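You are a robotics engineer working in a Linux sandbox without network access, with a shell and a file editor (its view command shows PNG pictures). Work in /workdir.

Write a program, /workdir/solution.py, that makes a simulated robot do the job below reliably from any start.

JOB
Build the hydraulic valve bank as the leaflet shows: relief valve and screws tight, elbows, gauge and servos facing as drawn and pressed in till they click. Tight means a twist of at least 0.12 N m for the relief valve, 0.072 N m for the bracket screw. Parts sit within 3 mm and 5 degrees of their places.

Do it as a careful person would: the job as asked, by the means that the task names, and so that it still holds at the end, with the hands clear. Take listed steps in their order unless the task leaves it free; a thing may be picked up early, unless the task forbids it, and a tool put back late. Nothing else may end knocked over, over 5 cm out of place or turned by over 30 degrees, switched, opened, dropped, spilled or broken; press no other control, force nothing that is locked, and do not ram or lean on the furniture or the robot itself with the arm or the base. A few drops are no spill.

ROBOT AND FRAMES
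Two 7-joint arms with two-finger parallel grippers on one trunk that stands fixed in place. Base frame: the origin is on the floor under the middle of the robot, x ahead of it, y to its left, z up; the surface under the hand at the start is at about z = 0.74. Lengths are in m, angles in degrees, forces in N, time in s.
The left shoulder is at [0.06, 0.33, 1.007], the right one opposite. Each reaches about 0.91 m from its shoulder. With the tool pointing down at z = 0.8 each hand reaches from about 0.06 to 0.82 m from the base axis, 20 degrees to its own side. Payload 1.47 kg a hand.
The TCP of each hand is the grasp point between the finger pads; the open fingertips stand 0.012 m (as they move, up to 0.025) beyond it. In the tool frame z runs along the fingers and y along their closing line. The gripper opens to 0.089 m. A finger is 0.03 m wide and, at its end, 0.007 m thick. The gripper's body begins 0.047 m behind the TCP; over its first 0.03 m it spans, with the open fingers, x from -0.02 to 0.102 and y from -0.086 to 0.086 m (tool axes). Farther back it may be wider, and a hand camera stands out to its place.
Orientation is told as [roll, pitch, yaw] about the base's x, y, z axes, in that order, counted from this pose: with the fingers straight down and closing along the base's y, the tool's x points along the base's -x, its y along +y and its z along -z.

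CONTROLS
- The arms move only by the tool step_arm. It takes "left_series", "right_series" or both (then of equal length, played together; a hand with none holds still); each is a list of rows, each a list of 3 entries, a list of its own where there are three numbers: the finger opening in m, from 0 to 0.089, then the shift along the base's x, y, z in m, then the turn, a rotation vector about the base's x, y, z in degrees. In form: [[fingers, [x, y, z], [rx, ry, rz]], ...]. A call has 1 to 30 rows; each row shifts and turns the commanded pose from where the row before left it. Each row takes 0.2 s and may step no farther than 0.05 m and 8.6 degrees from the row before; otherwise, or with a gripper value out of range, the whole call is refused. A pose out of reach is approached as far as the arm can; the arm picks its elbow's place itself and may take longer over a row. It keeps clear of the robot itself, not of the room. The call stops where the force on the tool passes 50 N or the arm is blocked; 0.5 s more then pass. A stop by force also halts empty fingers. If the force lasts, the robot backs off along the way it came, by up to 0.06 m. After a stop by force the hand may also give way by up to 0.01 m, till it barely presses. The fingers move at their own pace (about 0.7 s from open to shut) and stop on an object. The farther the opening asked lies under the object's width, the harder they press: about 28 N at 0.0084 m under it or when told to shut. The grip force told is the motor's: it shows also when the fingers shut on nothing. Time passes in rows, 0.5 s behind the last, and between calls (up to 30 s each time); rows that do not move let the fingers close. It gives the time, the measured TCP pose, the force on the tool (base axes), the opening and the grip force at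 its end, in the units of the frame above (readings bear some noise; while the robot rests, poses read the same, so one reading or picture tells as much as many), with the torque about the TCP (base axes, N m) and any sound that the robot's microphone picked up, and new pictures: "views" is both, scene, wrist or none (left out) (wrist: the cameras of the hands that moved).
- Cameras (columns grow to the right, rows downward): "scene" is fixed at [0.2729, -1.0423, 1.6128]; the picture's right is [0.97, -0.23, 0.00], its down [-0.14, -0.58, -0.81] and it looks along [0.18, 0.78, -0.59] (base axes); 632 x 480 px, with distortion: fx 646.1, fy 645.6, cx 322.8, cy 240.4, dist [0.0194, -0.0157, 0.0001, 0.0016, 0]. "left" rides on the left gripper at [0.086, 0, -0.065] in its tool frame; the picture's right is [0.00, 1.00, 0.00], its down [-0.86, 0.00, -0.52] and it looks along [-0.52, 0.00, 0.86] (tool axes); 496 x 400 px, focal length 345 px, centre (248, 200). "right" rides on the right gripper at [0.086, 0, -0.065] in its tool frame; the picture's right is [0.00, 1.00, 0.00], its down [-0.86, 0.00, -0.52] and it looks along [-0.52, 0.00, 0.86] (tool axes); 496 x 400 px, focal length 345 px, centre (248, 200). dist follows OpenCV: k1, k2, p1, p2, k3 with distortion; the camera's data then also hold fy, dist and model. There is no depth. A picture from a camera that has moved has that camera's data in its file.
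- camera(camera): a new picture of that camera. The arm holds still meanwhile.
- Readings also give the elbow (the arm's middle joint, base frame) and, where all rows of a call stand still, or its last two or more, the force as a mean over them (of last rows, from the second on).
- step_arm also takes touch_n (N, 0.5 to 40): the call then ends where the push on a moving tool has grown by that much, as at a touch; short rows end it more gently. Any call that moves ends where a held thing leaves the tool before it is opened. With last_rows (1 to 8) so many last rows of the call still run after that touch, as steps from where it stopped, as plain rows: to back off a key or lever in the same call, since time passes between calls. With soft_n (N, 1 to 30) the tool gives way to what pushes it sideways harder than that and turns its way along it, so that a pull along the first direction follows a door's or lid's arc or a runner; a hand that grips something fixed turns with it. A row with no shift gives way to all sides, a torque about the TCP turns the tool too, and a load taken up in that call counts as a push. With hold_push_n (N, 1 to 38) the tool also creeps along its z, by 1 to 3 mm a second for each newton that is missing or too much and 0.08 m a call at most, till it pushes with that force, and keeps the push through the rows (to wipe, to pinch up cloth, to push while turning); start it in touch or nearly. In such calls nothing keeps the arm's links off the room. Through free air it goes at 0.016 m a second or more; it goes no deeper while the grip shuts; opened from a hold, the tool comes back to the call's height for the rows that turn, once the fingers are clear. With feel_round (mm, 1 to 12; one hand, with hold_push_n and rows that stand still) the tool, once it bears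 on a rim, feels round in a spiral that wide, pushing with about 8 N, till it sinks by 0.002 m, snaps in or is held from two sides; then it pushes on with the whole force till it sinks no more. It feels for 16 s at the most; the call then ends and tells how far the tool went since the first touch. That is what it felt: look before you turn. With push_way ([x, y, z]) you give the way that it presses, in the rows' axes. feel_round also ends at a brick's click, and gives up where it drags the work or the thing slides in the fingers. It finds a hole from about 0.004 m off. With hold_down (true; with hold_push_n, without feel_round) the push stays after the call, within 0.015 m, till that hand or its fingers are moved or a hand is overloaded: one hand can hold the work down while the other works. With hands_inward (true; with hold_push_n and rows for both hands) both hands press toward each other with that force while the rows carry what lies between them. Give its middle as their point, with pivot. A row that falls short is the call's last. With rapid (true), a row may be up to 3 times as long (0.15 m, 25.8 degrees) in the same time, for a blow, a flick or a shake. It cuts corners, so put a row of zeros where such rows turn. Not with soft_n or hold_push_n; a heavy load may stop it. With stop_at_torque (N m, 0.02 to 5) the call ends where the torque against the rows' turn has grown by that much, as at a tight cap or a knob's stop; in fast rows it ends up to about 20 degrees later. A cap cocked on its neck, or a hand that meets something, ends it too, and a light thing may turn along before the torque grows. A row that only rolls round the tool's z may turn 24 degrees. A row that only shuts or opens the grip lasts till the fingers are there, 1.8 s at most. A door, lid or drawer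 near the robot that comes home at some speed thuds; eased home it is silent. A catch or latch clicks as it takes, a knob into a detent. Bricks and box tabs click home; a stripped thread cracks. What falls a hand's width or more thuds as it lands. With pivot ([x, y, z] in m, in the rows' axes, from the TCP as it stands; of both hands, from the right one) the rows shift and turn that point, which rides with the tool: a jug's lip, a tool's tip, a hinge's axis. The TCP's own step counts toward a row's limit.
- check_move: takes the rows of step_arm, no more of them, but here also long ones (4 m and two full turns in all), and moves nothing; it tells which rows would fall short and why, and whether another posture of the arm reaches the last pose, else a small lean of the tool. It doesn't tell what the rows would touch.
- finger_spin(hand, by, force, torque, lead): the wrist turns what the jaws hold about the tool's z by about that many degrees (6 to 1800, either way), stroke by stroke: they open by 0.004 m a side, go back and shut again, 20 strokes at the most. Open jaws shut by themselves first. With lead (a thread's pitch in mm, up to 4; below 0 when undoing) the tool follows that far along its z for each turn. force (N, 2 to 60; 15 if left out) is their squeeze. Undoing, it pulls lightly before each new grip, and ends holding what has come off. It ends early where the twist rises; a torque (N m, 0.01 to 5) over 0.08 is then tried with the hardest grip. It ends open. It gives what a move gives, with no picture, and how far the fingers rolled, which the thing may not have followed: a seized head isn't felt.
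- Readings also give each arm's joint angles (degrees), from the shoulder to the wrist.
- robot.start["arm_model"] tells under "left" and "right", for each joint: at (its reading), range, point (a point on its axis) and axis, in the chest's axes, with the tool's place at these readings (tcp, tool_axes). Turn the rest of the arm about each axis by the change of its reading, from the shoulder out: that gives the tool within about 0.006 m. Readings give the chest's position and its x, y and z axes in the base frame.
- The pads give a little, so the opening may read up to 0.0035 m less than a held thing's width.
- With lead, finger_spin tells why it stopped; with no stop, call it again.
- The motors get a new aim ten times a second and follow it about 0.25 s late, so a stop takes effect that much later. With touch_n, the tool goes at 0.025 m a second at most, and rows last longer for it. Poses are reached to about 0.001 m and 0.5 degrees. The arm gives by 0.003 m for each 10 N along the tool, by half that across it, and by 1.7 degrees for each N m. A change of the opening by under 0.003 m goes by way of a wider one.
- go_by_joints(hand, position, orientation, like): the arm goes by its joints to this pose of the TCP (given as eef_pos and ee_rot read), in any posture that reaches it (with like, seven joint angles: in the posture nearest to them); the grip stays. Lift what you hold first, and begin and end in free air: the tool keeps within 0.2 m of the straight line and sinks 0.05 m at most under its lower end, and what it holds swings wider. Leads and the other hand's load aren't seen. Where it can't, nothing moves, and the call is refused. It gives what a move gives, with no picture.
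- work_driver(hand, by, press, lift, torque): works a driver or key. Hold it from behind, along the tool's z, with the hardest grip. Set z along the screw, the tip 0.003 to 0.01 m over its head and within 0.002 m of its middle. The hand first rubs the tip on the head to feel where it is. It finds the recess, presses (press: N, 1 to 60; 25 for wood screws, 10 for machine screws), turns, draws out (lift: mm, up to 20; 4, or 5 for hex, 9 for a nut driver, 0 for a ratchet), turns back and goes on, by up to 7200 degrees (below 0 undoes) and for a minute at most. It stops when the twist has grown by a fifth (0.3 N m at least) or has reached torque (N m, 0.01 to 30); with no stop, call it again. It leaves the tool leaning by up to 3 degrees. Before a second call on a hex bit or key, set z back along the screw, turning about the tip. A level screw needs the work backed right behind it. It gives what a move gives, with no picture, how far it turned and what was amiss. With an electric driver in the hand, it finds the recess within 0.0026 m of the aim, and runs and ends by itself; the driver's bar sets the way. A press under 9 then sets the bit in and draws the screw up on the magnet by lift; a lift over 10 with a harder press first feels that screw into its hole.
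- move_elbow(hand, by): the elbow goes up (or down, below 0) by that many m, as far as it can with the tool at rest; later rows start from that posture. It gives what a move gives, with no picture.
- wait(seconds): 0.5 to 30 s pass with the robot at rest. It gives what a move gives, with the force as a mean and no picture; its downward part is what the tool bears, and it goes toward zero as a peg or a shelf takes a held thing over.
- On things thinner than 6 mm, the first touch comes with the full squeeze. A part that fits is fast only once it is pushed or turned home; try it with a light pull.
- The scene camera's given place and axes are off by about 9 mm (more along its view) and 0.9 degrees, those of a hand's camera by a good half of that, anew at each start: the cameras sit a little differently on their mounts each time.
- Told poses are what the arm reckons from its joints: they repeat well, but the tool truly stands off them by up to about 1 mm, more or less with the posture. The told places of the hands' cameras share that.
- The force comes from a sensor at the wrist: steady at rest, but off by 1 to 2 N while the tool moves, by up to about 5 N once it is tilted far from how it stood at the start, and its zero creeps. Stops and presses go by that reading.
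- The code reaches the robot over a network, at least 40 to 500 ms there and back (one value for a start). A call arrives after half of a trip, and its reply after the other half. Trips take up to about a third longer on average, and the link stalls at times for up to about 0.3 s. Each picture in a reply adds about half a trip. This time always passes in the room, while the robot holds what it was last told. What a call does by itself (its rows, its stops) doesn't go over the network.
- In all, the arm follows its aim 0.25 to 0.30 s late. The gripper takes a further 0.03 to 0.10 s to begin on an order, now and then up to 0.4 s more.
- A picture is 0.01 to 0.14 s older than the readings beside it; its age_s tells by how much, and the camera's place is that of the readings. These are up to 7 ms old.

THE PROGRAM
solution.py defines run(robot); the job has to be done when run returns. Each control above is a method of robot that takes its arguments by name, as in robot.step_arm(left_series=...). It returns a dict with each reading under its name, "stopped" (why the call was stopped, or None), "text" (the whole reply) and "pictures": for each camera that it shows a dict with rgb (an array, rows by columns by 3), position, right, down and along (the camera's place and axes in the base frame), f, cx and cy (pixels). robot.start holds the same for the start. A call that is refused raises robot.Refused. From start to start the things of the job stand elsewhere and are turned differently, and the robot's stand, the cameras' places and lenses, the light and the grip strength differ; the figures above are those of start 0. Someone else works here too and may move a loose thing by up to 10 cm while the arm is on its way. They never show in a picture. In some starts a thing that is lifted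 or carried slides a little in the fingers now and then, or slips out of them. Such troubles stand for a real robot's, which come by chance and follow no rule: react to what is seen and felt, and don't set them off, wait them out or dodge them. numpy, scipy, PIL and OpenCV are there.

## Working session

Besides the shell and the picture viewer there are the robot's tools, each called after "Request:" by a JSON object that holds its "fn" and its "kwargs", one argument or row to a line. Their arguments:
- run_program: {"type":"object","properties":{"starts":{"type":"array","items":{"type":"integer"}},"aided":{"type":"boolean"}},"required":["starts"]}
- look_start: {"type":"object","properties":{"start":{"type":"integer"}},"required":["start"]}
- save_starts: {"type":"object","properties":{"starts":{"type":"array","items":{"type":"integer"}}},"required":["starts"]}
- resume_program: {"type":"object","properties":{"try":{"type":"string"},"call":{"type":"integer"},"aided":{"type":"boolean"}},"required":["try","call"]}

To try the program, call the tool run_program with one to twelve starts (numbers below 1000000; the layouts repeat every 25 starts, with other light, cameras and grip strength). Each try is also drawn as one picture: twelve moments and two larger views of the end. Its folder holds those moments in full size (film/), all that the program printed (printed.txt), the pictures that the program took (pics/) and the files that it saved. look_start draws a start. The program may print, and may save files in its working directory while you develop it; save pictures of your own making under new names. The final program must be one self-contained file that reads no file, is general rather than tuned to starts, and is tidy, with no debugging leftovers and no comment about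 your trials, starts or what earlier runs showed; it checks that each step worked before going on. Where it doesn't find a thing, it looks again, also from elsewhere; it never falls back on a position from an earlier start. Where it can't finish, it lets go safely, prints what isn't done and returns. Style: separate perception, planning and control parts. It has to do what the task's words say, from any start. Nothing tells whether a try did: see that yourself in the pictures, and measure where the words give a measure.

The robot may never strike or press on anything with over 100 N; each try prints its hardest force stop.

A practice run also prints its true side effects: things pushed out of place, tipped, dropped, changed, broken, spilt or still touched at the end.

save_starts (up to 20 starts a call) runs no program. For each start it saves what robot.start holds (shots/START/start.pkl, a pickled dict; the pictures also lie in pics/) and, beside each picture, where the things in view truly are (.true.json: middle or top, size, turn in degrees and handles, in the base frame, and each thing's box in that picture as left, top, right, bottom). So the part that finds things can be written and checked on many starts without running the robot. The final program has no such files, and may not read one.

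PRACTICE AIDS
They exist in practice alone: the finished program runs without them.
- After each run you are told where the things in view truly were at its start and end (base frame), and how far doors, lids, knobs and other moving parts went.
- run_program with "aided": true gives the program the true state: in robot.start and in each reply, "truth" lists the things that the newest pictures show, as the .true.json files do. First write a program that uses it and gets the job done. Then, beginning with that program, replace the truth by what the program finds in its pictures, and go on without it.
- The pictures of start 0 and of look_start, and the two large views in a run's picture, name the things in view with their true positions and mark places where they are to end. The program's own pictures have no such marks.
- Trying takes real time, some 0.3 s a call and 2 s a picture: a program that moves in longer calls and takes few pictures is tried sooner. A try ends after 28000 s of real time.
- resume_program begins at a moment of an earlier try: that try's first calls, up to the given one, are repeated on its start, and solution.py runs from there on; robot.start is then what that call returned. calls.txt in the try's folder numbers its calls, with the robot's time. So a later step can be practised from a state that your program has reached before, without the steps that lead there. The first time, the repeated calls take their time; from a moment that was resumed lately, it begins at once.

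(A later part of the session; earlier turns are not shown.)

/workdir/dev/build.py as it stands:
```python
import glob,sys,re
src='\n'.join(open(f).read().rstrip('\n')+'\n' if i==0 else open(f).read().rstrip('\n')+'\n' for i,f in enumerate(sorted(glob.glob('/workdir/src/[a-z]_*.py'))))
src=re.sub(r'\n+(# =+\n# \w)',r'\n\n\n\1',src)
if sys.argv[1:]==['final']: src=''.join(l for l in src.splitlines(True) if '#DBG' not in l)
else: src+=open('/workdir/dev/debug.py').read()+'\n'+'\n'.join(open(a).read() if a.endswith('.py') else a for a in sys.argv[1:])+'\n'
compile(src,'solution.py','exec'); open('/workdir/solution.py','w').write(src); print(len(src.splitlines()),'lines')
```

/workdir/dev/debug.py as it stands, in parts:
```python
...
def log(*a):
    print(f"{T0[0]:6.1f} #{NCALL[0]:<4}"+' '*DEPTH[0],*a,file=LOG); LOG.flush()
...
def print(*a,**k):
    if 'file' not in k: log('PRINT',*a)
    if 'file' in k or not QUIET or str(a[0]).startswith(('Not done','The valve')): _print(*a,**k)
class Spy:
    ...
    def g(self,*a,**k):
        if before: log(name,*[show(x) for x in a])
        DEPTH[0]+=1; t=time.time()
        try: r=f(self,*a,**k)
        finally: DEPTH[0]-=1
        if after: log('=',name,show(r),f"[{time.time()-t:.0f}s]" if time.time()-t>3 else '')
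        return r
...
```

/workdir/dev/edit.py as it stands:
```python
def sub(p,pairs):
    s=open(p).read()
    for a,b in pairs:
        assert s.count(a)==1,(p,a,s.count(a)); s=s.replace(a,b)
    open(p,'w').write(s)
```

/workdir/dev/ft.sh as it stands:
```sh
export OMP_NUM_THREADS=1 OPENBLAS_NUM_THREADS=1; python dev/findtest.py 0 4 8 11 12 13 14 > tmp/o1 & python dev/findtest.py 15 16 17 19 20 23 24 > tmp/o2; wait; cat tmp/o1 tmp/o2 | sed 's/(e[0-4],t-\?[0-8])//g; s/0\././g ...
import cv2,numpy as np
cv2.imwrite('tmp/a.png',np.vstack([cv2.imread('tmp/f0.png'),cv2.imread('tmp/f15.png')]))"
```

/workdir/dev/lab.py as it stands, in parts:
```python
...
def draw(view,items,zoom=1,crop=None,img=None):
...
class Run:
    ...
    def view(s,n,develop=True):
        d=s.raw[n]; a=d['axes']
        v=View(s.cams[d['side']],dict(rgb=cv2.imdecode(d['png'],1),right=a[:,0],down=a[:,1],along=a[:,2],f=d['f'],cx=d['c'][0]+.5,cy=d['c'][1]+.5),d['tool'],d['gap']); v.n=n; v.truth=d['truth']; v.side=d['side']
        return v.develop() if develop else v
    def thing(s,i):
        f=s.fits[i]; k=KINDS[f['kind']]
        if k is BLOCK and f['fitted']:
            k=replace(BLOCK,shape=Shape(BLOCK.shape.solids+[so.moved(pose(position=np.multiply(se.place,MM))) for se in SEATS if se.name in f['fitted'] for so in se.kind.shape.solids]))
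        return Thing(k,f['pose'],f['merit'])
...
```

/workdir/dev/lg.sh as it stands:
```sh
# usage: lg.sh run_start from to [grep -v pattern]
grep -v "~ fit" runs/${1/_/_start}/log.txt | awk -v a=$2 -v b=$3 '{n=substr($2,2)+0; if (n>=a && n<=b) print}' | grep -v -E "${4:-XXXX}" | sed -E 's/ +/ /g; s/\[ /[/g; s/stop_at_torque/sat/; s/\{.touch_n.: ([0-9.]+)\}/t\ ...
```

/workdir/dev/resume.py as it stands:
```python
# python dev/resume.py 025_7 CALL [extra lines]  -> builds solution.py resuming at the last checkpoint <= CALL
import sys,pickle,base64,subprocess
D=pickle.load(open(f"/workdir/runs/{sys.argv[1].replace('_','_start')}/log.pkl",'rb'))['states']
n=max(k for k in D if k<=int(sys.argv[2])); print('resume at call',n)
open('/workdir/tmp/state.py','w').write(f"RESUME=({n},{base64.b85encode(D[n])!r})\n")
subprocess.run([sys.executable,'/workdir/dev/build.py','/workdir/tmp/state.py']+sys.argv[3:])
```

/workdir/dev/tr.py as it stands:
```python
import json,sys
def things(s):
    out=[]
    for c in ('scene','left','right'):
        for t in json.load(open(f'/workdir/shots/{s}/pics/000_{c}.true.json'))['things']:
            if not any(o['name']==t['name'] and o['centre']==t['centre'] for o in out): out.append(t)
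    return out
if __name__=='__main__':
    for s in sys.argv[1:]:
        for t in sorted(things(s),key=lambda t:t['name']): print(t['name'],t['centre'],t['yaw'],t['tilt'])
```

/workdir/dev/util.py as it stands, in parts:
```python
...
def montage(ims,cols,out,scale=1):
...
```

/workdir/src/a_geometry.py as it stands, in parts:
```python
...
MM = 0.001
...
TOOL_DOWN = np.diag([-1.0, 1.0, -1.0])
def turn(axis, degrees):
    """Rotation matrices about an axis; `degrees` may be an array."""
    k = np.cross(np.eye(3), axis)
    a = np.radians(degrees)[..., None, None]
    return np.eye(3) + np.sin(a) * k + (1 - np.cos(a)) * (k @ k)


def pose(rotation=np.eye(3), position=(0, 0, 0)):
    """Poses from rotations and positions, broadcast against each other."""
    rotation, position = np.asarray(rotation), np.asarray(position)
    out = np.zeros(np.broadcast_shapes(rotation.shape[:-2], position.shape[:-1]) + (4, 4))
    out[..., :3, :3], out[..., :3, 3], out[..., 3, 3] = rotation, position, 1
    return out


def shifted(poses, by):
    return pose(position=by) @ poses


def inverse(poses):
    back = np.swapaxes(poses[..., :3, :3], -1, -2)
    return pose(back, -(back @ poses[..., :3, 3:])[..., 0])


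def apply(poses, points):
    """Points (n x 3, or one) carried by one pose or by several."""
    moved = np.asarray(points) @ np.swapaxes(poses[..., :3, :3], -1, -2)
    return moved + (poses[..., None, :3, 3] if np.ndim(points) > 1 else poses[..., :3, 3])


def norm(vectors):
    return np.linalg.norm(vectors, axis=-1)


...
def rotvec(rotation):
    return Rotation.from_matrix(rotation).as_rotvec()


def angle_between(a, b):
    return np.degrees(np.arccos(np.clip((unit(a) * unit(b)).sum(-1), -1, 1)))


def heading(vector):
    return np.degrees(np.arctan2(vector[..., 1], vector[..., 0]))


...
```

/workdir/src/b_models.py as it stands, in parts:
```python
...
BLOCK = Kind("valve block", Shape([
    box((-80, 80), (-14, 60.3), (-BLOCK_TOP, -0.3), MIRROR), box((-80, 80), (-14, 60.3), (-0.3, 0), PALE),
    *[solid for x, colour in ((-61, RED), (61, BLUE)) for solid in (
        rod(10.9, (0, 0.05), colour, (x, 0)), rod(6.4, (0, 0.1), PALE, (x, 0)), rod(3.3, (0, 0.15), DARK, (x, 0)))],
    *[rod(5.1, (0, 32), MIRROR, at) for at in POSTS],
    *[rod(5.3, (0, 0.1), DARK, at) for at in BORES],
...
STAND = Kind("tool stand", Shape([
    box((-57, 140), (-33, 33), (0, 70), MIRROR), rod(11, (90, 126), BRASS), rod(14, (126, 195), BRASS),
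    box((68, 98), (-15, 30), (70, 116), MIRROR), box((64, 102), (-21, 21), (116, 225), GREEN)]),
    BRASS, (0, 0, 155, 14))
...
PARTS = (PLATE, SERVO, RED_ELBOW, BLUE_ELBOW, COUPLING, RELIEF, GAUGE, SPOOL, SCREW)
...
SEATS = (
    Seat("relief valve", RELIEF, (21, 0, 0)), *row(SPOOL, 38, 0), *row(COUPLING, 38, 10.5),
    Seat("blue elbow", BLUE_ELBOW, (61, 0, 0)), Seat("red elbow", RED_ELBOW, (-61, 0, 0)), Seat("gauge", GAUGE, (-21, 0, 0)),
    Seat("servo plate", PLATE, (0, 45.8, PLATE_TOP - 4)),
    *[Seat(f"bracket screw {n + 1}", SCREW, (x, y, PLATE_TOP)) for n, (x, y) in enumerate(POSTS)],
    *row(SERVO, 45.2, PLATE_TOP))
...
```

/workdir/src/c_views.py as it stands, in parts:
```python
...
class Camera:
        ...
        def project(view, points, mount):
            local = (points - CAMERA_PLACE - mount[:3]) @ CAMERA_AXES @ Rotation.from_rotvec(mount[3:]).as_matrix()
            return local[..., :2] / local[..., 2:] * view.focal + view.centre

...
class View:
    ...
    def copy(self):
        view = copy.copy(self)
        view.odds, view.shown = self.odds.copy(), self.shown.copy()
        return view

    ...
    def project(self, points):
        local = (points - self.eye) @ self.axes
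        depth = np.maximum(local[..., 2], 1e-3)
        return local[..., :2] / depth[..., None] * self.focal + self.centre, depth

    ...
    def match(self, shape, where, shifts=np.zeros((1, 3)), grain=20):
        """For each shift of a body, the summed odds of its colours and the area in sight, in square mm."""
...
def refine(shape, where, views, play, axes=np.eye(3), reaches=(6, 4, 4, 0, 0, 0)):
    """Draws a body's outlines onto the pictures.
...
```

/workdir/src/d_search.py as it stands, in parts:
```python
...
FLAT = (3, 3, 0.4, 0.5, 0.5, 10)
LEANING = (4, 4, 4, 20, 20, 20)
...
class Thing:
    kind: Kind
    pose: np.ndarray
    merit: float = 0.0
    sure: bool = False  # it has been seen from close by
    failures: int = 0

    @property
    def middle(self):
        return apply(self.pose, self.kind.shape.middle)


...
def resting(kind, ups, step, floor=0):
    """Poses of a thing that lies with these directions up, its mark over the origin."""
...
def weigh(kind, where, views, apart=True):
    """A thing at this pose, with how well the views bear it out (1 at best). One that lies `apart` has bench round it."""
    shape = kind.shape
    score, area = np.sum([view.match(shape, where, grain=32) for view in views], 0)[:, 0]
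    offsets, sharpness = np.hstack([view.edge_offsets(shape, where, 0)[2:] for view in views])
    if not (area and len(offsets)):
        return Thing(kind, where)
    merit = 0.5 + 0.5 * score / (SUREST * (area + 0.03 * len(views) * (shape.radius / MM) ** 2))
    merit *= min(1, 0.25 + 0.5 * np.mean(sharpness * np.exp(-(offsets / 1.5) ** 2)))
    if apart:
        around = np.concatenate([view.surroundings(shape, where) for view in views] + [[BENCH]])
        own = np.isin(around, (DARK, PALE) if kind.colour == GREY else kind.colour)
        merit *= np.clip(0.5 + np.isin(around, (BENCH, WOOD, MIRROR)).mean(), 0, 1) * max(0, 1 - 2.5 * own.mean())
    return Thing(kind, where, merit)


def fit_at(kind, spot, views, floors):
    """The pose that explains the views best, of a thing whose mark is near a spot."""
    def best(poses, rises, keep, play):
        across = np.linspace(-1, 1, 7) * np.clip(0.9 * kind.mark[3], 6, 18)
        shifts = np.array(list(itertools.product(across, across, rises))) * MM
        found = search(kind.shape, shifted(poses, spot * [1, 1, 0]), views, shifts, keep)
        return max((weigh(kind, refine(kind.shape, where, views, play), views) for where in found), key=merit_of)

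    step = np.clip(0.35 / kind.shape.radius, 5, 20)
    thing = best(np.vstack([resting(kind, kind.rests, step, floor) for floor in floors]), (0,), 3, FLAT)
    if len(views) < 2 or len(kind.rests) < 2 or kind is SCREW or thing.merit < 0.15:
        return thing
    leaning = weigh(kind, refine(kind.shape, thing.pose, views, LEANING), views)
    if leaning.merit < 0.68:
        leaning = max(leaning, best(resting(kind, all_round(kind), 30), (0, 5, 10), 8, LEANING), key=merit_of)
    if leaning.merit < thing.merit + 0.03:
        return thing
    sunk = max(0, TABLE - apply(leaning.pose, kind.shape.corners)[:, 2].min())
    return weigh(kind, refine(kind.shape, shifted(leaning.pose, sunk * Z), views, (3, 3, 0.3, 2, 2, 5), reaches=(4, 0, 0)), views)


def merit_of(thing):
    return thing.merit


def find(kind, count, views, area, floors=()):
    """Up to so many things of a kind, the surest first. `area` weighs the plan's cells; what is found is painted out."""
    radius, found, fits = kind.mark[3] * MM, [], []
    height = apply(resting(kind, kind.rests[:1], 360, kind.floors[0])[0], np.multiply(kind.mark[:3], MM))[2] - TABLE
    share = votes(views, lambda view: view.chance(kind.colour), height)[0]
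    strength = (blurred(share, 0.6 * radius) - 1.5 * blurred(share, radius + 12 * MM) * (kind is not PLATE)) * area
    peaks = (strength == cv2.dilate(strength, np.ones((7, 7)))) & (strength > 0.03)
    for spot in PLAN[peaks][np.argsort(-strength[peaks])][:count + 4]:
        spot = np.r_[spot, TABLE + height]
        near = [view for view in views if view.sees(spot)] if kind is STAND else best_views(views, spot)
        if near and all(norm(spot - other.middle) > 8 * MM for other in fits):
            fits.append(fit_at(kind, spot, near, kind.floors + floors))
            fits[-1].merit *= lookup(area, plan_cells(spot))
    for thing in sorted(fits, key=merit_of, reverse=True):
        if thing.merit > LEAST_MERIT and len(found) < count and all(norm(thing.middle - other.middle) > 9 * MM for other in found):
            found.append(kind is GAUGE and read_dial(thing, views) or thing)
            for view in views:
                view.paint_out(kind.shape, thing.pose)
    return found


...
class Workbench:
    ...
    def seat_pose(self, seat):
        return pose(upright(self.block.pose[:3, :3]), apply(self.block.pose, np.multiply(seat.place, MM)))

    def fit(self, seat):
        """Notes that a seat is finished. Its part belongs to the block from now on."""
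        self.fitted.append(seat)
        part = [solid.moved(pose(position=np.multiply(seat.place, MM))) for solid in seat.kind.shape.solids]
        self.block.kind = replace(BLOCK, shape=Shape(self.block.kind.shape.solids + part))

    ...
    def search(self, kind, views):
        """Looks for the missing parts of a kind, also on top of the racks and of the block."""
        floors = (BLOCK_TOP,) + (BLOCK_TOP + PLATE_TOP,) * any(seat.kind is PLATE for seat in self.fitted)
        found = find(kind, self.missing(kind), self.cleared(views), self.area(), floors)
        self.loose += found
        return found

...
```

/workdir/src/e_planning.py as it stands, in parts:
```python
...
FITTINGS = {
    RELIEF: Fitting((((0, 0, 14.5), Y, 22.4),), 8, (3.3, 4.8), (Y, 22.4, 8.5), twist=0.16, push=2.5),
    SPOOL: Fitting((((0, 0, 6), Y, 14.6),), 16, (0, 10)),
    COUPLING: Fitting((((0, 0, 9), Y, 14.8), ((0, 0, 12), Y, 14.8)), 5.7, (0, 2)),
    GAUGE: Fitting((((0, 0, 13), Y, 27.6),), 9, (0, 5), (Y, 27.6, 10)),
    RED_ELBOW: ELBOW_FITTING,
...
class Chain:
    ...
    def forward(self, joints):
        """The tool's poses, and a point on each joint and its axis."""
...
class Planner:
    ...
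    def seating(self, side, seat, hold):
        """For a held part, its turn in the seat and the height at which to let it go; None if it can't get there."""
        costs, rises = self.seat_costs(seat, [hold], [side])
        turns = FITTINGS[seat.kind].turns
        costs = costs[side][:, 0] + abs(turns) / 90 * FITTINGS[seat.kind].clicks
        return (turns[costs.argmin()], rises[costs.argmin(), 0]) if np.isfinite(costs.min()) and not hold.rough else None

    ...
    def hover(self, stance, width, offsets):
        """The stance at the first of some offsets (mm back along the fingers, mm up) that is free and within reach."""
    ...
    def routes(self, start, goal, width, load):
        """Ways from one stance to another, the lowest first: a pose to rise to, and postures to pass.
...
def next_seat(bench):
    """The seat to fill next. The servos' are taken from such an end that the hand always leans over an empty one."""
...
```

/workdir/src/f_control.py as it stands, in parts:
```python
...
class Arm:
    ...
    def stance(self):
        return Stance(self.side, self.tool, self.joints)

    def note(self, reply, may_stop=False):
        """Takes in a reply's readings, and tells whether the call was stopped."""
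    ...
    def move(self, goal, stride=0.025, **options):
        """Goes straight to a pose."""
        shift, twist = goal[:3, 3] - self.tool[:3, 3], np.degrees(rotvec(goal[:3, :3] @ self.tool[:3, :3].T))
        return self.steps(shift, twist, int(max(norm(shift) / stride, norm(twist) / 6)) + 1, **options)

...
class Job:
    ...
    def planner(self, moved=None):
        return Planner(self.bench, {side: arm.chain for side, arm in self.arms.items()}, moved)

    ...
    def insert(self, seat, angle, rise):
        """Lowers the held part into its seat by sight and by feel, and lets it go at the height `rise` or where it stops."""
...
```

View /workdir/tmp/a.png

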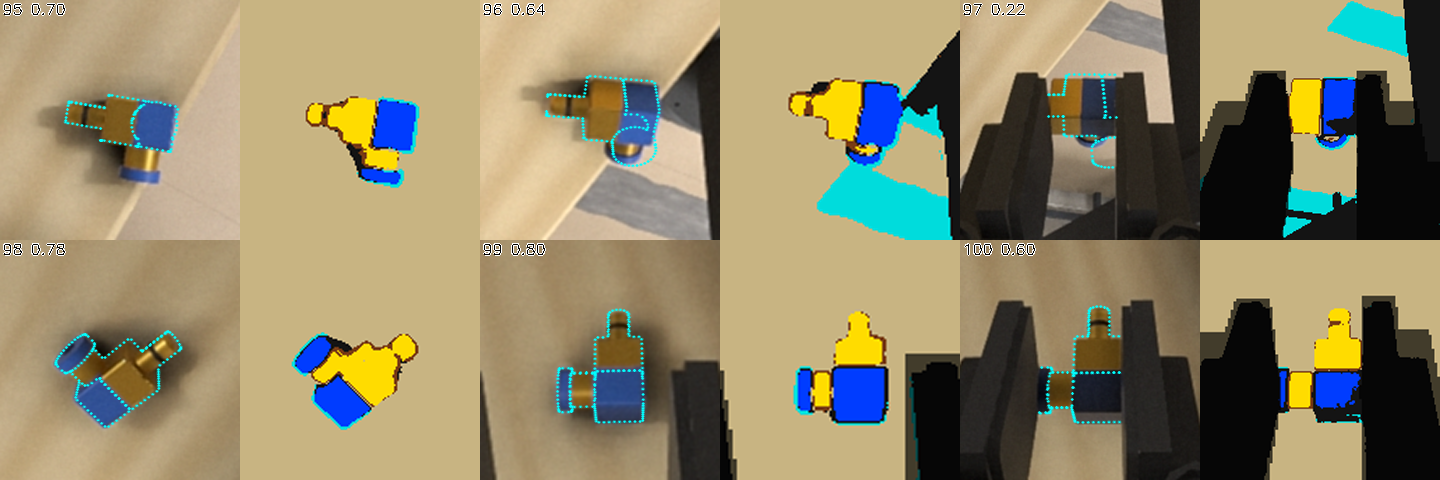

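```bash
cd /workdir && cat > tmp/c2.py <<'E'
exec(open('dev/lab.py').read())
R=Run('025_start0'); ims=[]
for i in (95,7):
    t=R.thing(i); k=t.kind; vs=[R.view(n) for n in R.fits[i]['views']]
    spot=apply(t.pose,np.multiply(k.mark[:3],MM))
    across=np.linspace(-1,1,7)*6.3; shifts=np.array(list(itertools.product(across,across,[0])))*MM
    for up in k.rests:
        P=shifted(resting(k,[up],17),spot*[1,1,0])
        w=search(k.shape,P,vs,shifts,1)[0]; sc=sum(v.match(k.shape,w)[0][0] for v in vs)
        f=weigh(k,refine(k.shape,w,vs,FLAT),vs); print(up,sc,f.merit,f.middle*1000,heading(f.pose[:3,2]))
        ims+=[draw(v,[(k.shape,f.pose)],zoom=90/r,crop=(t.middle,r)) for v in vs for r in [int(.025*v.focal/v.project(t.middle)[1])]]
montage([cv2.resize(i,(180,180)) for i in ims],8,'tmp/a.png')
E
python tmp/c2.py
```

```text
(1, 0, 0) 577.5119556997097 0.4928421825337077 [ 407.79 -350.83  745.55] -159.21672262721358
(-1, 0, 0) 1304.1281294557025 0.7452198821366571 [ 404.55 -342.23  745.3 ] -158.48519779690818
(0, -1, 0) 850.4738240975488 0.7842995898382772 [ 405.73 -346.78  750.11] -158.5638120080081
(0, 0, -1) 127.58444995443028 0.20564005003394306 [ 402.67 -346.96  754.2 ] -177.56021128571751
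(1, 0, 0) 407.51847140234725 0.6301375270077452 [418.4  -80.19 745.95] -81.32646607754339
(-1, 0, 0) 479.73859559012806 0.6676158142422494 [409.47 -81.63 745.94] -81.45655940678942
(0, -1, 0) 576.1144019468431 0.739938125946809 [414.28 -81.17 750.54] -79.38080936259394
(0, 0, -1) 100.83958418683561 0.1863771568407872 [411.23 -79.19 754.01] 151.748059109351
```

View /workdir/tmp/a.png

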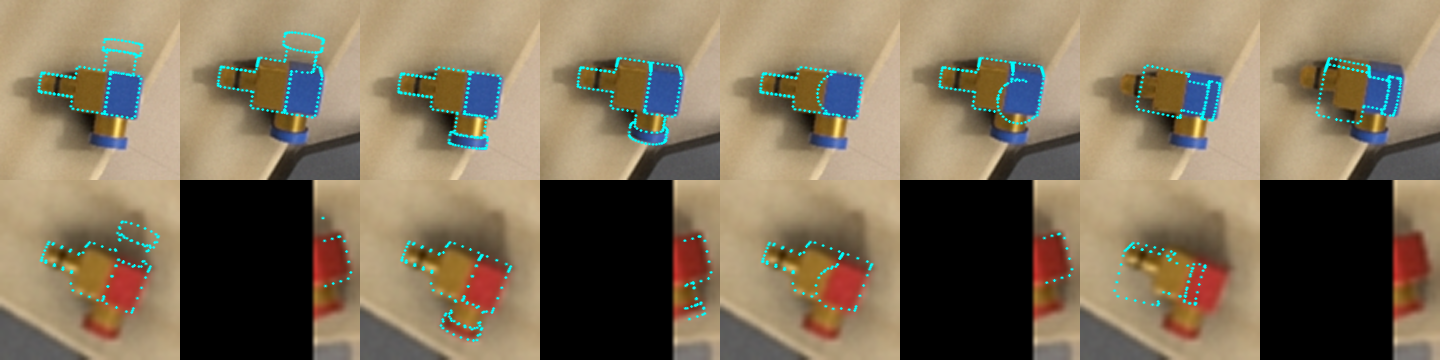

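```bash
cd /workdir && python - <<'E'
import sys; sys.path.insert(0,'dev')
from edit import sub
sub('src/d_search.py',[
('''    merit: float = 0.0
    sure: bool = False  # it has been seen from close by
''','''    merit: float = 0.0    # how well the pictures bear the pose out, 1 at best,
    support: float = 0.0  # and that weighed by how much of them it explains
    sure: bool = False    # it has been seen from close by
'''),
('''    """A thing at this pose, with how well the views bear it out (1 at best). One that lies `apart` has bench round it."""''',
 '''    """A thing at this pose, with its merit in the views. One that lies `apart` has bench round it."""'''),
("    return Thing(kind, where, merit)\n\n\ndef fit_at","    return Thing(kind, where, merit, merit * max(score, 0) ** 0.5)\n\n\ndef fit_at"),
("for where in found), key=merit_of)","for where in found), key=support_of)"),
("    thing = best(np.vstack([resting(kind, kind.rests, step, floor) for floor in floors]), (0,), 3, FLAT)\n",
 "    thing = max((best(np.vstack([resting(kind, [up], step, floor) for floor in floors]), (0,), 1 + 2 // len(kind.rests), FLAT)\n                 for up in kind.rests), key=support_of)\n"),
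("(0, 5, 10), 8, LEANING), key=merit_of)\n    if leaning.merit < thing.merit + 0.03:","(0, 5, 10), 8, LEANING), key=support_of)\n    if leaning.support < 1.06 * thing.support:"),
('''def merit_of(thing):
    return thing.merit
''','''def support_of(thing):
    return thing.support
'''),
("sorted(fits, key=merit_of, reverse=True)","sorted(fits, key=lambda fit: -fit.merit)"),
])
E
cat > tmp/c2.py <<'E'
exec(open('dev/lab.py').read())
R=Run('025_start0'); ims=[]
for i in (95,7,8):
    t=R.thing(i); k=t.kind; vs=[R.view(n) for n in R.fits[i]['views']]
    spot=apply(t.pose,np.multiply(k.mark[:3],MM))
    f=fit_at(k,spot,vs,(0,)); print(f.merit,f.support,f.pose[2,:3],f.middle)
E
python tmp/c2.py; bash dev/ft.sh | cut -c1-200
```

```text
0.7886396444634737 30.37003008285348 [-0.99  0.04  0.16] [ 0.4  -0.34  0.75]
0.7576534032118667 19.15708489520025 [-0.   -0.99 -0.11] [ 0.41 -0.08  0.75]
0.7084900766952575 14.179350095322182 [-0. -1. -0.] [ 0.41 -0.34  0.75]
0 13s blo:.94/.41 sta:.56 pla:.65 ser:.83,.78,.73 elb:.75(e6,t0) elb:.67 cou:.85,.84,.81 val:.79 gau:.96,n2 spo:.85,.84,.74 scr:.60,.55/.54
4 16s blo:.94/.48 sta:.60 pla:.65 ser:.81,.79,.79 elb:.70 elb:.50 cou:.85,.74,.74 val:.87 gau:.94,n-12 spo:.81,.81,.80 scr:.72,.68
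8 15s blo:.94/.41 sta:.59/.33 pla:.74 ser:.83,.82,.80 elb:.70 elb:.67 cou:.85,.82,.81 val:.90 gau:.92,n1 spo:.91,.89,.86 scr:.64,.61
11 18s blo:.95/.64 sta:.76 pla:.50 ser:.87,.80,.74 elb:.67 elb:.65 cou:.80,.79,.78 val:.85 gau:.99,n-0 spo:.85,.84,.70 scr:.70,.68
12 14s blo:.93/.31 sta:.71 pla:.76 ser:.85,.85,.81 elb:.74 elb:.68 cou:.85,.85,.75 val:.82 gau:.98,n1 spo:.88,.87,.86/.32 scr:.59,.59/.45
13 15s blo:.94/.55 sta:.50 pla:.71 ser:.82,.79,.77 elb:.70 elb:.71(e5,t0) cou:.80,.78,.78 val:.72 gau:.96,n-0 spo:.83,.68,.56 scr:.70,.69
14 19s blo:.94/.63 sta:.65 pla:.61 ser:.83,.82,.82/.30 elb:.74 elb:.70 cou:.83,.82,.78 val:.82 gau:.99,n1 spo:.88,.84,.84 scr:.75,.74
15 16s blo:.95/.51 sta:.60 pla:.44 ser:.83,.83,.83 elb:.70 elb:.62(e1,t-12) cou:.83,.79,.79 val:.87 gau:.75,nodial spo:.90,.86,.81 scr:.66,.66
16 14s blo:.93/.40 sta:.78/.39 pla:.80 ser:.85,.81,.79 elb:.65 elb:.73(e6,t0)/.63 cou:.80,.80,.76 val:.85 gau:.98,n-2 spo:.90,.89,.87 scr:.63,.59
17 16s blo:.92/.52 sta:.55/.36 pla:.65 ser:.83,.81,.68 elb:.69 elb:.48(e570,t-0) cou:.84,.83,.78 val:.90 gau:.99,n-1 spo:.87,.87,.86 scr:.59,.52
19 14s blo:.94/.44 sta:.75 pla:.50 ser:.83,.82,.78 elb:.72 elb:.70 cou:.81,.79,.77 val:.87 gau:.98,n-0/.32 spo:.84,.82,.82 scr:.76,.61
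20 16s blo:.88/.49 sta:.76 pla:.71 ser:.83,.82,.81 elb:.70 elb:.67 cou:.85,.83,.83 val:.83 gau:.99,n-1 spo:.85,.85,.82 scr:.65,.65
23 19s blo:.94/.50 sta:.43 pla:.77 ser:.87,.85,.84/.36 elb:.71 elb:.68 cou:.84,.81,.79 val:.86 gau:.99,n-4/.38 spo:.88,.87,.87 scr:.68,.66/.50
24 18s blo:.94/.45 sta:!MISSING/.41 pla:!MISSING/.34 ser:.81,.80,.79 elb:.67 elb:.56(e7,t-11) cou:.79,.77,.74 val:.81 gau:.93,n1 spo:.85,.82,.80 scr:.68!MISSING
```

```bash
cd /workdir && cat >> dev/lab.py <<'E'

def load_job(name,call):
    import io,zlib
    D=pickle.load(open(f"/workdir/runs/{name.replace('_','_start')}/log.pkl",'rb'))['states']; n=max(k for k in D if k<=call)
    SH={f'k{i}':k for i,k in enumerate(PARTS+(BLOCK,STAND))}|{f's{i}':s for i,s in enumerate(SEATS)}
    class Un(pickle.Unpickler):
        def persistent_load(s,n): return None if n=='robot' else globals()[n[1:]] if n[0]=='c' else SH[n]
    job=Un(io.BytesIO(zlib.decompress(D[n]))).load(); done,job.bench.fitted=job.bench.fitted,[]
    for seat in done: job.bench.fit(seat)
    return job
E
cat > tmp/c3.py <<'E'
exec(open('dev/lab.py').read())
for name,call in (('025_0',277),('025_8',301)):
    job=load_job(name,call); arm=job.arm; P=job.planner(); seat=next_seat(job.bench); fitting=FITTINGS[seat.kind]
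    hold=replace(arm.hold,tool=inverse(arm.held.pose)); angle,rise=P.seating(arm.side,seat,hold)
    aim=shifted(job.bench.seat_pose(seat)@pose(turn(Z,angle)),rise*Z)@inverse(arm.held.pose)
    goal=P.hover(P.stance(arm.side,aim),arm.hold.width,[(0,fitting.depth+a-rise/MM) for a in (35,25,15)])
    print(arm.joints,goal.joints,goal.tool[:3,3],angle_between(goal.tool[:3,2],-Z),goal.tool[:3,2])
    load=apply(arm.held.pose,arm.held.kind.shape.corners)
    for via,legs in P.routes(arm.stance,goal,hold.width,load): print(via[:3,3],np.round(legs))
E
python tmp/c3.py; grep -E "REFUSED|travel" runs/025_start0/log.txt | tail -12 | cut -c1-300
```

```text
[  4.4  42.2   6.3 138.9 -59.7 -61.5  -3.1] [  32.71   12.85   -0.14  130.59  -44.03   22.83 -101.3 ] [ 0.51 -0.06  0.83] 25.000000000000004 [ 0.42 -0.05 -0.91]
[ 0.45 -0.03  0.9 ] [[  16.   15.    6.  135.  -51.  -12.  -50.]
 [  30.    5.    4.  129.  -34.   31. -112.]]
[ 0.42 -0.05  0.9 ] [[  16.   11.    5.  142.  -51.  -14.  -51.]
 [  31.    0.    4.  135.  -34.   30. -111.]]
[ 0.45 -0.03  0.95] [[  28.   -0.    7.  127.  -28.   38. -118.]]
[ 0.41 -0.06  0.95] [[  14.    0.    6.  143.  -52.  -10.  -49.]
 [  29.   -9.    6.  136.  -27.   37. -118.]]
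[ 0.45 -0.03  1.01] [[  11.    2.   11.  128.  -54.   -3.  -41.]
 [  23.   -4.   13.  121.  -22.   46. -124.]]
[ 0.39 -0.08  1.01] [[  12.  -11.    7.  142.  -54.   -6.  -44.]
 [  26.  -18.   10.  135.  -19.   46. -125.]]
[ 0.45 -0.03  1.07] [[  11.   -2.   11.  121.  -56.    2.  -36.]
 [  22.   -6.   14.  114.  -19.   55. -128.]]
[ 0.37 -0.09  1.07] [[  13.  -20.    5.  138.  -57.   -2.  -38.]
 [  28.  -25.    9.  131.  -16.   56. -129.]]
[ 0.45 -0.03  1.14] [[  11.   -4.   12.  109.  -61.    5.  -28.]
 [  22.   -6.   14.  102.  -17.   66. -132.]]
[ 0.35 -0.11  1.14] [[  11.  -26.    5.  130.  -61.    1.  -30.]
 [  28.  -30.    9.  123.  -13.   68. -133.]]
[  -3.3   30.8    8.9  116.5   73.1   58.7 -141. ] [16.95 42.52  3.83 80.11 26.25 71.16 56.47] [0.58 0.03 0.83] 29.603307346701957 [-0.33 -0.37 -0.87]
[0.55 0.11 0.81] [[17. 43.  4. 80. 26. 71. 56.]]
[0.55 0.11 0.81] [[17. 43.  4. 80. 26. 71. 56.]]
[0.55 0.11 0.83] [[17. 43.  4. 80. 26. 71. 56.]]
[0.55 0.11 0.83] [[17. 43.  4. 80. 26. 71. 56.]]
[0.55 0.11 0.86] [[17. 41.  4. 79. 26. 74. 58.]]
[0.54 0.12 0.86] [[17. 38.  4. 83. 26. 73. 57.]]
[0.55 0.11 0.9 ] [[17. 38.  4. 76. 26. 79. 60.]]
[0.52 0.13 0.9 ] [[16. 32.  4. 86. 26. 76. 58.]]
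[0.55 0.11 0.95] [[16. 36.  4. 71. 25. 85. 63.]]
[0.5  0.13 0.95] [[16. 26.  3. 87. 26. 80. 59.]]
[0.55 0.11 1.01] [[16. 36.  4. 62. 25. 93. 66.]]
[0.48 0.14 1.01] [[15. 19.  3. 87. 26. 87. 61.]]
[0.55 0.11 1.07] [[ 16.  40.   4.  47.  25. 104.  71.]]
[0.46 0.15 1.07] [[14. 14.  3. 85. 26. 94. 64.]]
[0.43 0.17 1.14] [[ 13.  10.   2.  79.  27. 103.  67.]]
 540.1 #278    travel right [508.6 -64.4 834.4] tilt25 q[  33   13    0  131  -44   23 -101] 0.0209
 540.1 #278     REFUSED go_by_joints it found no way there; nothing moved
 540.1 #278     REFUSED go_by_joints it found no way there; nothing moved
 540.1 #278     REFUSED go_by_joints it found no way there; nothing moved
 540.1 #278     REFUSED go_by_joints it found no way there; nothing moved
 540.1 #278    travel right [508.6 -64.4 834.4] tilt25 q[  33   13    0  131  -44   23 -101] 0.0209
 540.1 #278     REFUSED go_by_joints it found no way there; nothing moved
 540.1 #278     REFUSED go_by_joints it found no way there; nothing moved
 540.1 #278     REFUSED go_by_joints it found no way there; nothing moved
 540.1 #278     REFUSED go_by_joints it found no way there; nothing moved
 540.1 #278   travel right [431.3  82.1 801.7] tilt65 q[ 25  45  14 139 -20 -64 -11] 0.0209
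 562.8 #283   travel right [ 369.6 -594.  1049.9] tilt31 q[-41 -37   0 148   0  38   0] 0.06
```

```bash
cd /workdir && cat > tmp/x1.py <<'E'
def resumed(job):
    arm=job.arm; q0=arm.joints.copy()
    def attempt(tag,q,like=True,back=True):
        q=np.array(q,float); here=arm.joints.copy()
        tool=arm.chain.forward(q[None])[0][0]
        try:
            ang=Rotation.from_matrix(tool[:3,:3]@TOOL_DOWN).as_euler('xyz',degrees=True)
            r=arm.robot.go_by_joints(hand=arm.side,position=tool[:3,3].tolist(),orientation=ang.tolist(),**({'like':q.tolist()} if like else {})); arm.note(r)
            log('OK',tag,arm.joints,arm.tool[:3,3])
            if back: attempt('back',here,back=False)
        except arm.robot.Refused: log('NO',tag,tool[:3,3],angle_between(tool[:3,2],-Z))
    arm.move(shifted(arm.tool,.11*Z)); log(arm.joints,arm.tool[:3,3])
    q0=arm.joints.copy(); q1=np.array([30,5,4,129,-34,31,-112.])
    for f in (.1,.25,.5,.75,1): attempt(f,q0+(q1-q0)*f)
    attempt('nolike',q1,like=False)
    attempt('j7',q0+[0,0,0,0,0,0,-100]); attempt('j6',q0+[0,0,0,0,0,40,0]); attempt('j6',q0+[0,-15,0,0,0,70,0])
    arm.move(shifted(arm.tool,.11*Z)); log(arm.joints,arm.tool[:3,3])
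    attempt('high',[23,-4,13,121,-22,46,-124.])
    arm.held=None
E
python dev/resume.py 025_0 277 tmp/x1.py VERBOSE=True
```

```text
1987 lines
resume at call 277
```

Request:
{"fn": "resume_program", "kwargs": {
  "try": "025_start0",
  "call": 277
}}

```text
start 0: the program ran to its end; ended at 565 s after 19 calls; force stops 0; side effects: none; picture: runs/026_start0/film.png
truly, at the start (base frame, m): valve block middle [0.564, -0.005, 0.767], turned -96.0 degrees; valve spool middle [0.537, 0.166, 0.756], turned 146.0 degrees; shaft coupling middle [0.725, 0.225, 0.748], turned -162.0 degrees; valve spool middle [0.475, 0.078, 0.756], turned 41.0 degrees; shaft coupling middle [0.476, 0.313, 0.748], turned 82.0 degrees; valve spool middle [0.441, -0.011, 0.756], turned -161.0 degrees; shaft coupling middle [0.729, 0.261, 0.748], turned -128.0 degrees; servo plate middle [0.67, -0.013, 0.754], turned -88.0 degrees; valve servo middle [0.538, 0.255, 0.747], turned 45.0 degrees; valve servo middle [0.608, 0.338, 0.747], turned -63.0 degrees; valve servo middle [0.651, 0.248, 0.758], turned -14.0 degrees; red elbow middle [0.409, -0.084, 0.746], turned 10.0 degrees; blue elbow middle [0.404, -0.342, 0.746], turned -90.0 degrees; pressure gauge middle [0.517, -0.307, 0.754], turned 82.0 degrees; relief valve middle [0.413, -0.196, 0.754], turned -171.0 degrees; bracket screw middle [0.559, -0.317, 0.748], turned -111.0 degrees
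truly, at the end (base frame, m): valve block middle [0.565, -0.005, 0.767], turned -97.0 degrees; valve spool middle [0.57, -0.042, 0.761], turned -28.0 degrees; shaft coupling middle [0.579, 0.029, 0.78], turned -82.0 degrees; valve spool middle [0.579, 0.029, 0.761], turned -174.0 degrees; shaft coupling middle [0.57, -0.042, 0.78], turned -93.0 degrees; shaft coupling middle [0.575, -0.006, 0.78], turned -45.0 degrees; servo plate middle [0.67, -0.013, 0.754], turned -88.0 degrees; valve servo middle [0.538, 0.255, 0.747], turned 45.0 degrees; valve servo middle [0.608, 0.338, 0.747], turned -63.0 degrees; valve servo middle [0.651, 0.248, 0.758], turned -14.0 degrees; blue elbow middle [0.466, 0.046, 0.746], turned 33.0 degrees; pressure gauge middle [0.517, -0.307, 0.754], turned 82.0 degrees; relief valve middle [0.534, -0.022, 0.767], turned -142.0 degrees; bracket screw middle [0.559, -0.317, 0.748], turned -111.0 degrees; quick coupler middle [0.471, -0.574, 0.756], turned -100.0 degrees; lifting magnet middle [0.47, -0.675, 0.762], turned -90.0 degrees
Not done: blue elbow, red elbow, gauge, servo plate, bracket screw 1, bracket screw 2, servo 1, servo 2, servo 3
```

```bash
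cd /workdir && W=200 bash dev/lg.sh 026_0 0 400 "moved|travel" | head -50
```

```text
 539.9 #278 . step [451.2 -30.3 920.8] f [-2.1 0. 1.3] tz-0.3 gap20.8 g27.9 j7 17.5 
 539.9 #278 [1.2 20.9 8.1 141.5 -70.7 -55. 17.5] [0.5 -0. 0.9]
 541.2 #279 . go_b [472.3 -25.4 906.5] f [-2.3 0.1 0.3] tz-0.29 gap20.8 g28.0 j7 4.7 
 541.2 #279 OK 0.1 [4.7 19.3 7.2 140.1 -67. -46.4 4.7] [0.5 -0. 0.9]
 542.5 #280 . go_b [451. -29.2 920.8] f [-2.6 0.2 0.5] tz-0.35 gap20.8 g27.9 j7 17.4 
 542.5 #280 OK back [0.9 21.1 8.5 141.5 -70.6 -55. 17.4] [0.5 -0. 0.9]
 544.3 #281 . go_b [500.1 -24.1 891.4] f [-1.1 -0.1 1. ] tz-0.11 gap20.8 g27.9 j7 -13.7 
 544.3 #281 OK 0.25 [9.9 17.1 5.5 137.9 -62.3 -33.7 -13.7] [0.5 -0. 0.9]
 546.0 #282 . go_b [451.3 -29.5 920.1] f [-2.4 -0.1 1.4] tz-0.33 gap20.8 g27.9 j7 17.4 
 546.0 #282 OK back [0. 21.2 9.5 141.5 -70.7 -54.7 17.4] [0.5 -0. 0.9]
 546.0 #282 NO 0.5 [0.5 -0. 0.9] 40.58171721741692
 546.0 #282 NO 0.75 [0.5 -0. 0.9] 32.40583304563581
 546.0 #282 NO 1 [0.5 -0.1 0.9] 25.278502778105505
 546.0 #282 NO nolike [0.5 -0.1 0.9] 25.278502778105505
 550.3 #283 . go_b [451. -30.1 920.6] f [-2.5 0.4 0.5] tz-0.37 gap20.8 g27.8 j7 -82.7 
 550.3 #283 OK j7 [1.2 20.9 8.1 141.7 -70.5 -55.1 -82.7] [0.5 -0. 0.9]
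 553.4 #284 . go_b [450.5 -28.7 920. ] f [-3.1 0.6 0.8] tz-0.45 gap20.8 g28.1 j7 17.0 
 553.4 #284 OK back [-0.9 21.1 10.5 141.8 -70.4 -54.4 17. ] [0.5 -0. 0.9]
 555.2 #285 . go_b [475. -121.5 775.6] f [-0.8 3.2 5.2] tz0.01 gap21.2 g27.5 j7 19.2 
 555.2 #285 OK j6 [4.6 20.6 4.5 141.2 -72.1 -16.5 19.2] [0.5 -0.1 0.8]
 557.0 #286 . go_b [449.9 -28.3 920.5] f [-2.6 0.6 0.7] tz-0.38 gap21.2 g28.3 j7 16.7 
 557.0 #286 OK back [-1.2 21.1 10.9 141.9 -70.1 -54.3 16.7] [0.4 -0. 0.9]
 557.0 #286 NO j6 [0.5 -0.2 0.8] 30.36946154211478
 559.1 #287 . step [450.7 -29. 1030.5] f [-2.2 1. 1.3] tz-0.35 gap21.2 g28.2 j7 46.6 
 559.1 #287 [-2.8 5.4 11.2 133.7 -87.3 -52.5 46.6] [0.5 -0. 1. ]
 559.1 #287 NO high [0.5 -0.1 1. ] 25.060387834711523
 559.1 #287 park
 561.1 #288 . step [450. -28.9 1030.1] f [-2.7 0. 0.6] tz-0.36 gap66.4 g0.1 j7 46.4 heard: thud
 563.0 #289 . go_b [592.6 -406.9 1095.5] f [0. -1.9 4.1] tz0.2 gap66.4 g0.1 j7 24.7 
 565.1 #290 . go_b [369.2 -593.7 1050.1] f [0.9 -0.1 1.8] tz-0.04 gap66.4 g0.1 j7 0.7 
 565.1 #290 PRINT Not done: blue elbow, red elbow, gauge, servo plate, bracket screw 1, bracket screw 2, servo 1, servo 2, servo 3
 565.1 #290 END real 310.61166858673096 cpu 0.846910539
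```

```bash
cd /workdir && python - <<'E'
s=open('tmp/x1.py').read()
a=s.index("    for f in (.1"); s=s[:a]+'''    for f in (.3,.35,.4,.45): attempt(f,q0+(q1-q0)*f)
    for f in (.2,.4,.6,.8,1): attempt(f,q0+(q1-q0)*f,back=False)
    for f in (.7,.6,.5,.4,0): attempt(f,q0+(q1-q0)*f)
    job.leave=lambda:0
'''
s=s.replace("log('OK',tag,arm.joints,arm.tool[:3,3])","log('OK',tag,arm.joints,arm.tool[:3,3]*1000,angle_between(tool[:3,2],-Z))").replace("tool[:3,3],angle_between(tool[:3,2],-Z))\n    arm.move","tool[:3,3]*1000,angle_between(tool[:3,2],-Z))\n    arm.move")
open('tmp/x1.py','w').write(s)
E
python dev/resume.py 025_0 277 tmp/x1.py
```

```text
1984 lines
resume at call 277
```

Request:
{"fn": "resume_program", "kwargs": {
  "try": "025_start0",
  "call": 277
}}

```text
start 0: the program ran to its end; ended at 565 s after 19 calls; force stops 0; side effects: vb blue is still touched; picture: runs/027_start0/film.png
truly, at the start (base frame, m): valve block middle [0.564, -0.005, 0.767], turned -96.0 degrees; valve spool middle [0.537, 0.166, 0.756], turned 146.0 degrees; shaft coupling middle [0.725, 0.225, 0.748], turned -162.0 degrees; valve spool middle [0.475, 0.078, 0.756], turned 41.0 degrees; shaft coupling middle [0.476, 0.313, 0.748], turned 82.0 degrees; valve spool middle [0.441, -0.011, 0.756], turned -161.0 degrees; shaft coupling middle [0.729, 0.261, 0.748], turned -128.0 degrees; servo plate middle [0.67, -0.013, 0.754], turned -88.0 degrees; valve servo middle [0.538, 0.255, 0.747], turned 45.0 degrees; valve servo middle [0.608, 0.338, 0.747], turned -63.0 degrees; valve servo middle [0.651, 0.248, 0.758], turned -14.0 degrees; red elbow middle [0.409, -0.084, 0.746], turned 10.0 degrees; blue elbow middle [0.404, -0.342, 0.746],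 turned -90.0 degrees; pressure gauge middle [0.517, -0.307, 0.754], turned 82.0 degrees; relief valve middle [0.413, -0.196, 0.754], turned -171.0 degrees; bracket screw middle [0.559, -0.317, 0.748], turned -111.0 degrees
truly, at the end (base frame, m): valve block middle [0.565, -0.005, 0.767], turned -97.0 degrees; valve spool middle [0.57, -0.042, 0.761], turned -28.0 degrees; shaft coupling middle [0.579, 0.029, 0.78], turned -82.0 degrees; valve spool middle [0.579, 0.029, 0.761], turned -174.0 degrees; shaft coupling middle [0.57, -0.042, 0.78], turned -93.0 degrees; valve spool middle [0.574, -0.006, 0.761], turned 116.0 degrees; shaft coupling middle [0.575, -0.006, 0.78], turned -45.0 degrees; servo plate middle [0.67, -0.013, 0.754], turned -88.0 degrees; valve servo middle [0.651, 0.248, 0.758], turned -14.0 degrees; red elbow middle [0.409, -0.084, 0.746], turned 10.0 degrees; blue elbow middle [0.533, -0.069, 0.878], turned -7.0 degrees; pressure gauge middle [0.517, -0.307, 0.754], turned 82.0 degrees; relief valve middle [0.534, -0.022, 0.767], turned -142.0 degrees; bracket screw middle [0.559, -0.317, 0.748], turned -111.0 degrees; bracket screw middle [0.75, 0.044, 0.748], turned -25.0 degrees; electric cross screwdriver middle [0.671, -0.172, 0.899], turned -77.0 degrees
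truly, parts that move: way bar (green end pushed in: it drives in; red: o slides from -5 (shut) to 5 (open) mm: 5 at the start, 5 to 5 on the way, 5 at the end
```

```bash
cd /workdir && W=200 bash dev/lg.sh 027_0 0 400 "moved|travel|REFUSED|back" | head -50
```

```text
 539.9 #278 [1.2 21. 8.1 141.6 -70.7 -55. 17.3] [0.5 -0. 0.9]
 541.8 #279 OK 0.3 [9.4 16.4 7.4 137.9 -59.4 -29.3 -22.1] [506.8 -24.8 886.7] 48.60943164777917
 545.7 #281 OK 0.35 [10.9 15.3 7.3 137.4 -56.8 -24.5 -28.8] [514.7 -27.2 884.3] 46.39925885517624
 550.0 #283 OK 0.4 [13.7 14.7 5.3 136.1 -57.6 -20.8 -32.9] [520.7 -28.6 882.7] 44.31528739308904
 552.4 #284 NO 0.45 [526.7 -31.2 881.6] 42.34823476210354
 554.2 #285 OK 0.2 [4. 17.9 10.6 139.2 -62.9 -36.9 -9.4] [490.2 -23.5 894.4] 53.43754872332053
 555.7 #286 OK 0.4 [14. 14.7 5.3 136.7 -55.4 -20.9 -34.8] [521.4 -28.7 882.3] 44.31528739308904
 557.3 #287 OK 0.6 [18.3 11.5 5.7 133.9 -49.3 -3.4 -59.6] [537.7 -40.3 881.8] 37.037299963750634
 558.8 #288 OK 0.8 [23. 8.3 6. 131.4 -42. 13.8 -85.6] [535.4 -53.1 889.3] 30.883540948707928
 560.4 #289 OK 1 [22.9 5. 11.2 129. -35. 31.3 -111.2] [512.2 -65.8 901.1] 25.278502778105505
 562.2 #290 OK 0.7 [21.2 9.9 5.4 132.7 -45.4 5.3 -73. ] [538.8 -46.5 885. ] 33.866471981195325
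 564.0 #291 NO 0.6 [537.4 -39.9 882.1] 37.037299963750634
 564.0 #291 NO 0.5 [531.3 -33.8 881.2] 40.487457704067594
 564.0 #291 NO 0.4 [521. -28.8 882.7] 44.31528739308904
 564.0 #291 NO 0 [450.7 -29.9 919.7] 64.83542675576518
 564.0 #291 END real 25.77596426010132 cpu 0.483636182
```

```bash
cd /workdir && cat > tmp/c4.py <<'E'
exec(open('dev/lab.py').read())
job=load_job('025_0',277); ch=job.arm.chain
q0=np.array([1.2,21,8.1,141.6,-70.7,-55,17.3]); q1=np.array([30,5,4,129,-34,31,-112.])
def rep(tag,a,b):
    T=ch.forward(np.linspace(a,b,20))[0]; g=T[:,2,:3]
    print(tag,f"zdir {angle_between(T[0,:3,2],T[-1,:3,2]):.0f} grav {angle_between(g[0],g).max():.0f} rot {np.degrees(norm(rotvec(T[0,:3,:3].T@T[-1,:3,:3]))):.0f} tilt {angle_between(T[0,:3,2],-Z):.0f}>{angle_between(T[-1,:3,2],-Z):.0f}")
f=lambda x:q0+(q1-q0)*x
rep('OK',q0,f(.4));rep('NO',q0,f(.45));rep('OK',q1,f(.7));rep('NO',q1,f(.6))
rep('OK',q0,q0+[0,0,0,0,0,0,-100]);rep('OK',q0,q0+[0,0,0,0,0,40,0]);rep('NO',q0,q0+[0,-15,0,0,0,70,0])
E
python tmp/c4.py; grep -B3 -A3 "insert relief" runs/023_start0/log.txt | cut -c1-150 | head -20;  grep  "= grasp" runs/023_start0/log.txt | cut -c1-150
```

```text
OK zdir 29 grav 57 rot 60 tilt 65>44
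NO zdir 32 grav 63 rot 67 tilt 65>42
OK zdir 16 grav 29 rot 37 tilt 25>34
NO zdir 22 grav 39 rot 49 tilt 25>37
OK zdir 0 grav 88 rot 100 tilt 65>65
OK zdir 40 grav 38 rot 40 tilt 65>28
NO zdir 68 grav 62 rot 68 tilt 65>30
 152.9 #84     ~ follow 24 (v84) relief valve m0.93 [ 424.  -149.3  791.5] yaw-104.1 up[92  0 40] e[0.4 0.  0.9] tyaw176.0 tilt65
 152.9 #84          moved [ 0.1  0.  -0.6] [-1.3  0.5 -0.2]
 152.9 #84    = seating (-120, 0.0033) 
 152.9 #84    insert relief valve -120 0.0033
 152.9 #84     travel left [524.4 -13.2 831.2] tilt41 q[ 34  23   3 136   5 -20  -4] 0.0224
 157.3 #86     ~ follow 25 (v86) relief valve m0.94 [534.5 -20.9 804. ] yaw144.2 up[  1   0 100] e[ 0.5 -1.   2. ] tyaw77.0 tilt1
 157.3 #86          moved [-0.   0.   0.1] [ 0.2  0.2 -0.1]
  75.7 #57     = grasp (left [ 413.9 -193.2  779.7] tilt0 q[ 51  44   6  85  -5  51 142], hold w22 slant0 [ 0.  0. 32.]) [3s]
 137.0 #76     = grasp (left [ 429.4 -129.9  769.6] tilt25 q[ 36  33  13 112  34  26  93], hold w22 slant40 [-9.3  0.  28.6]) 
```

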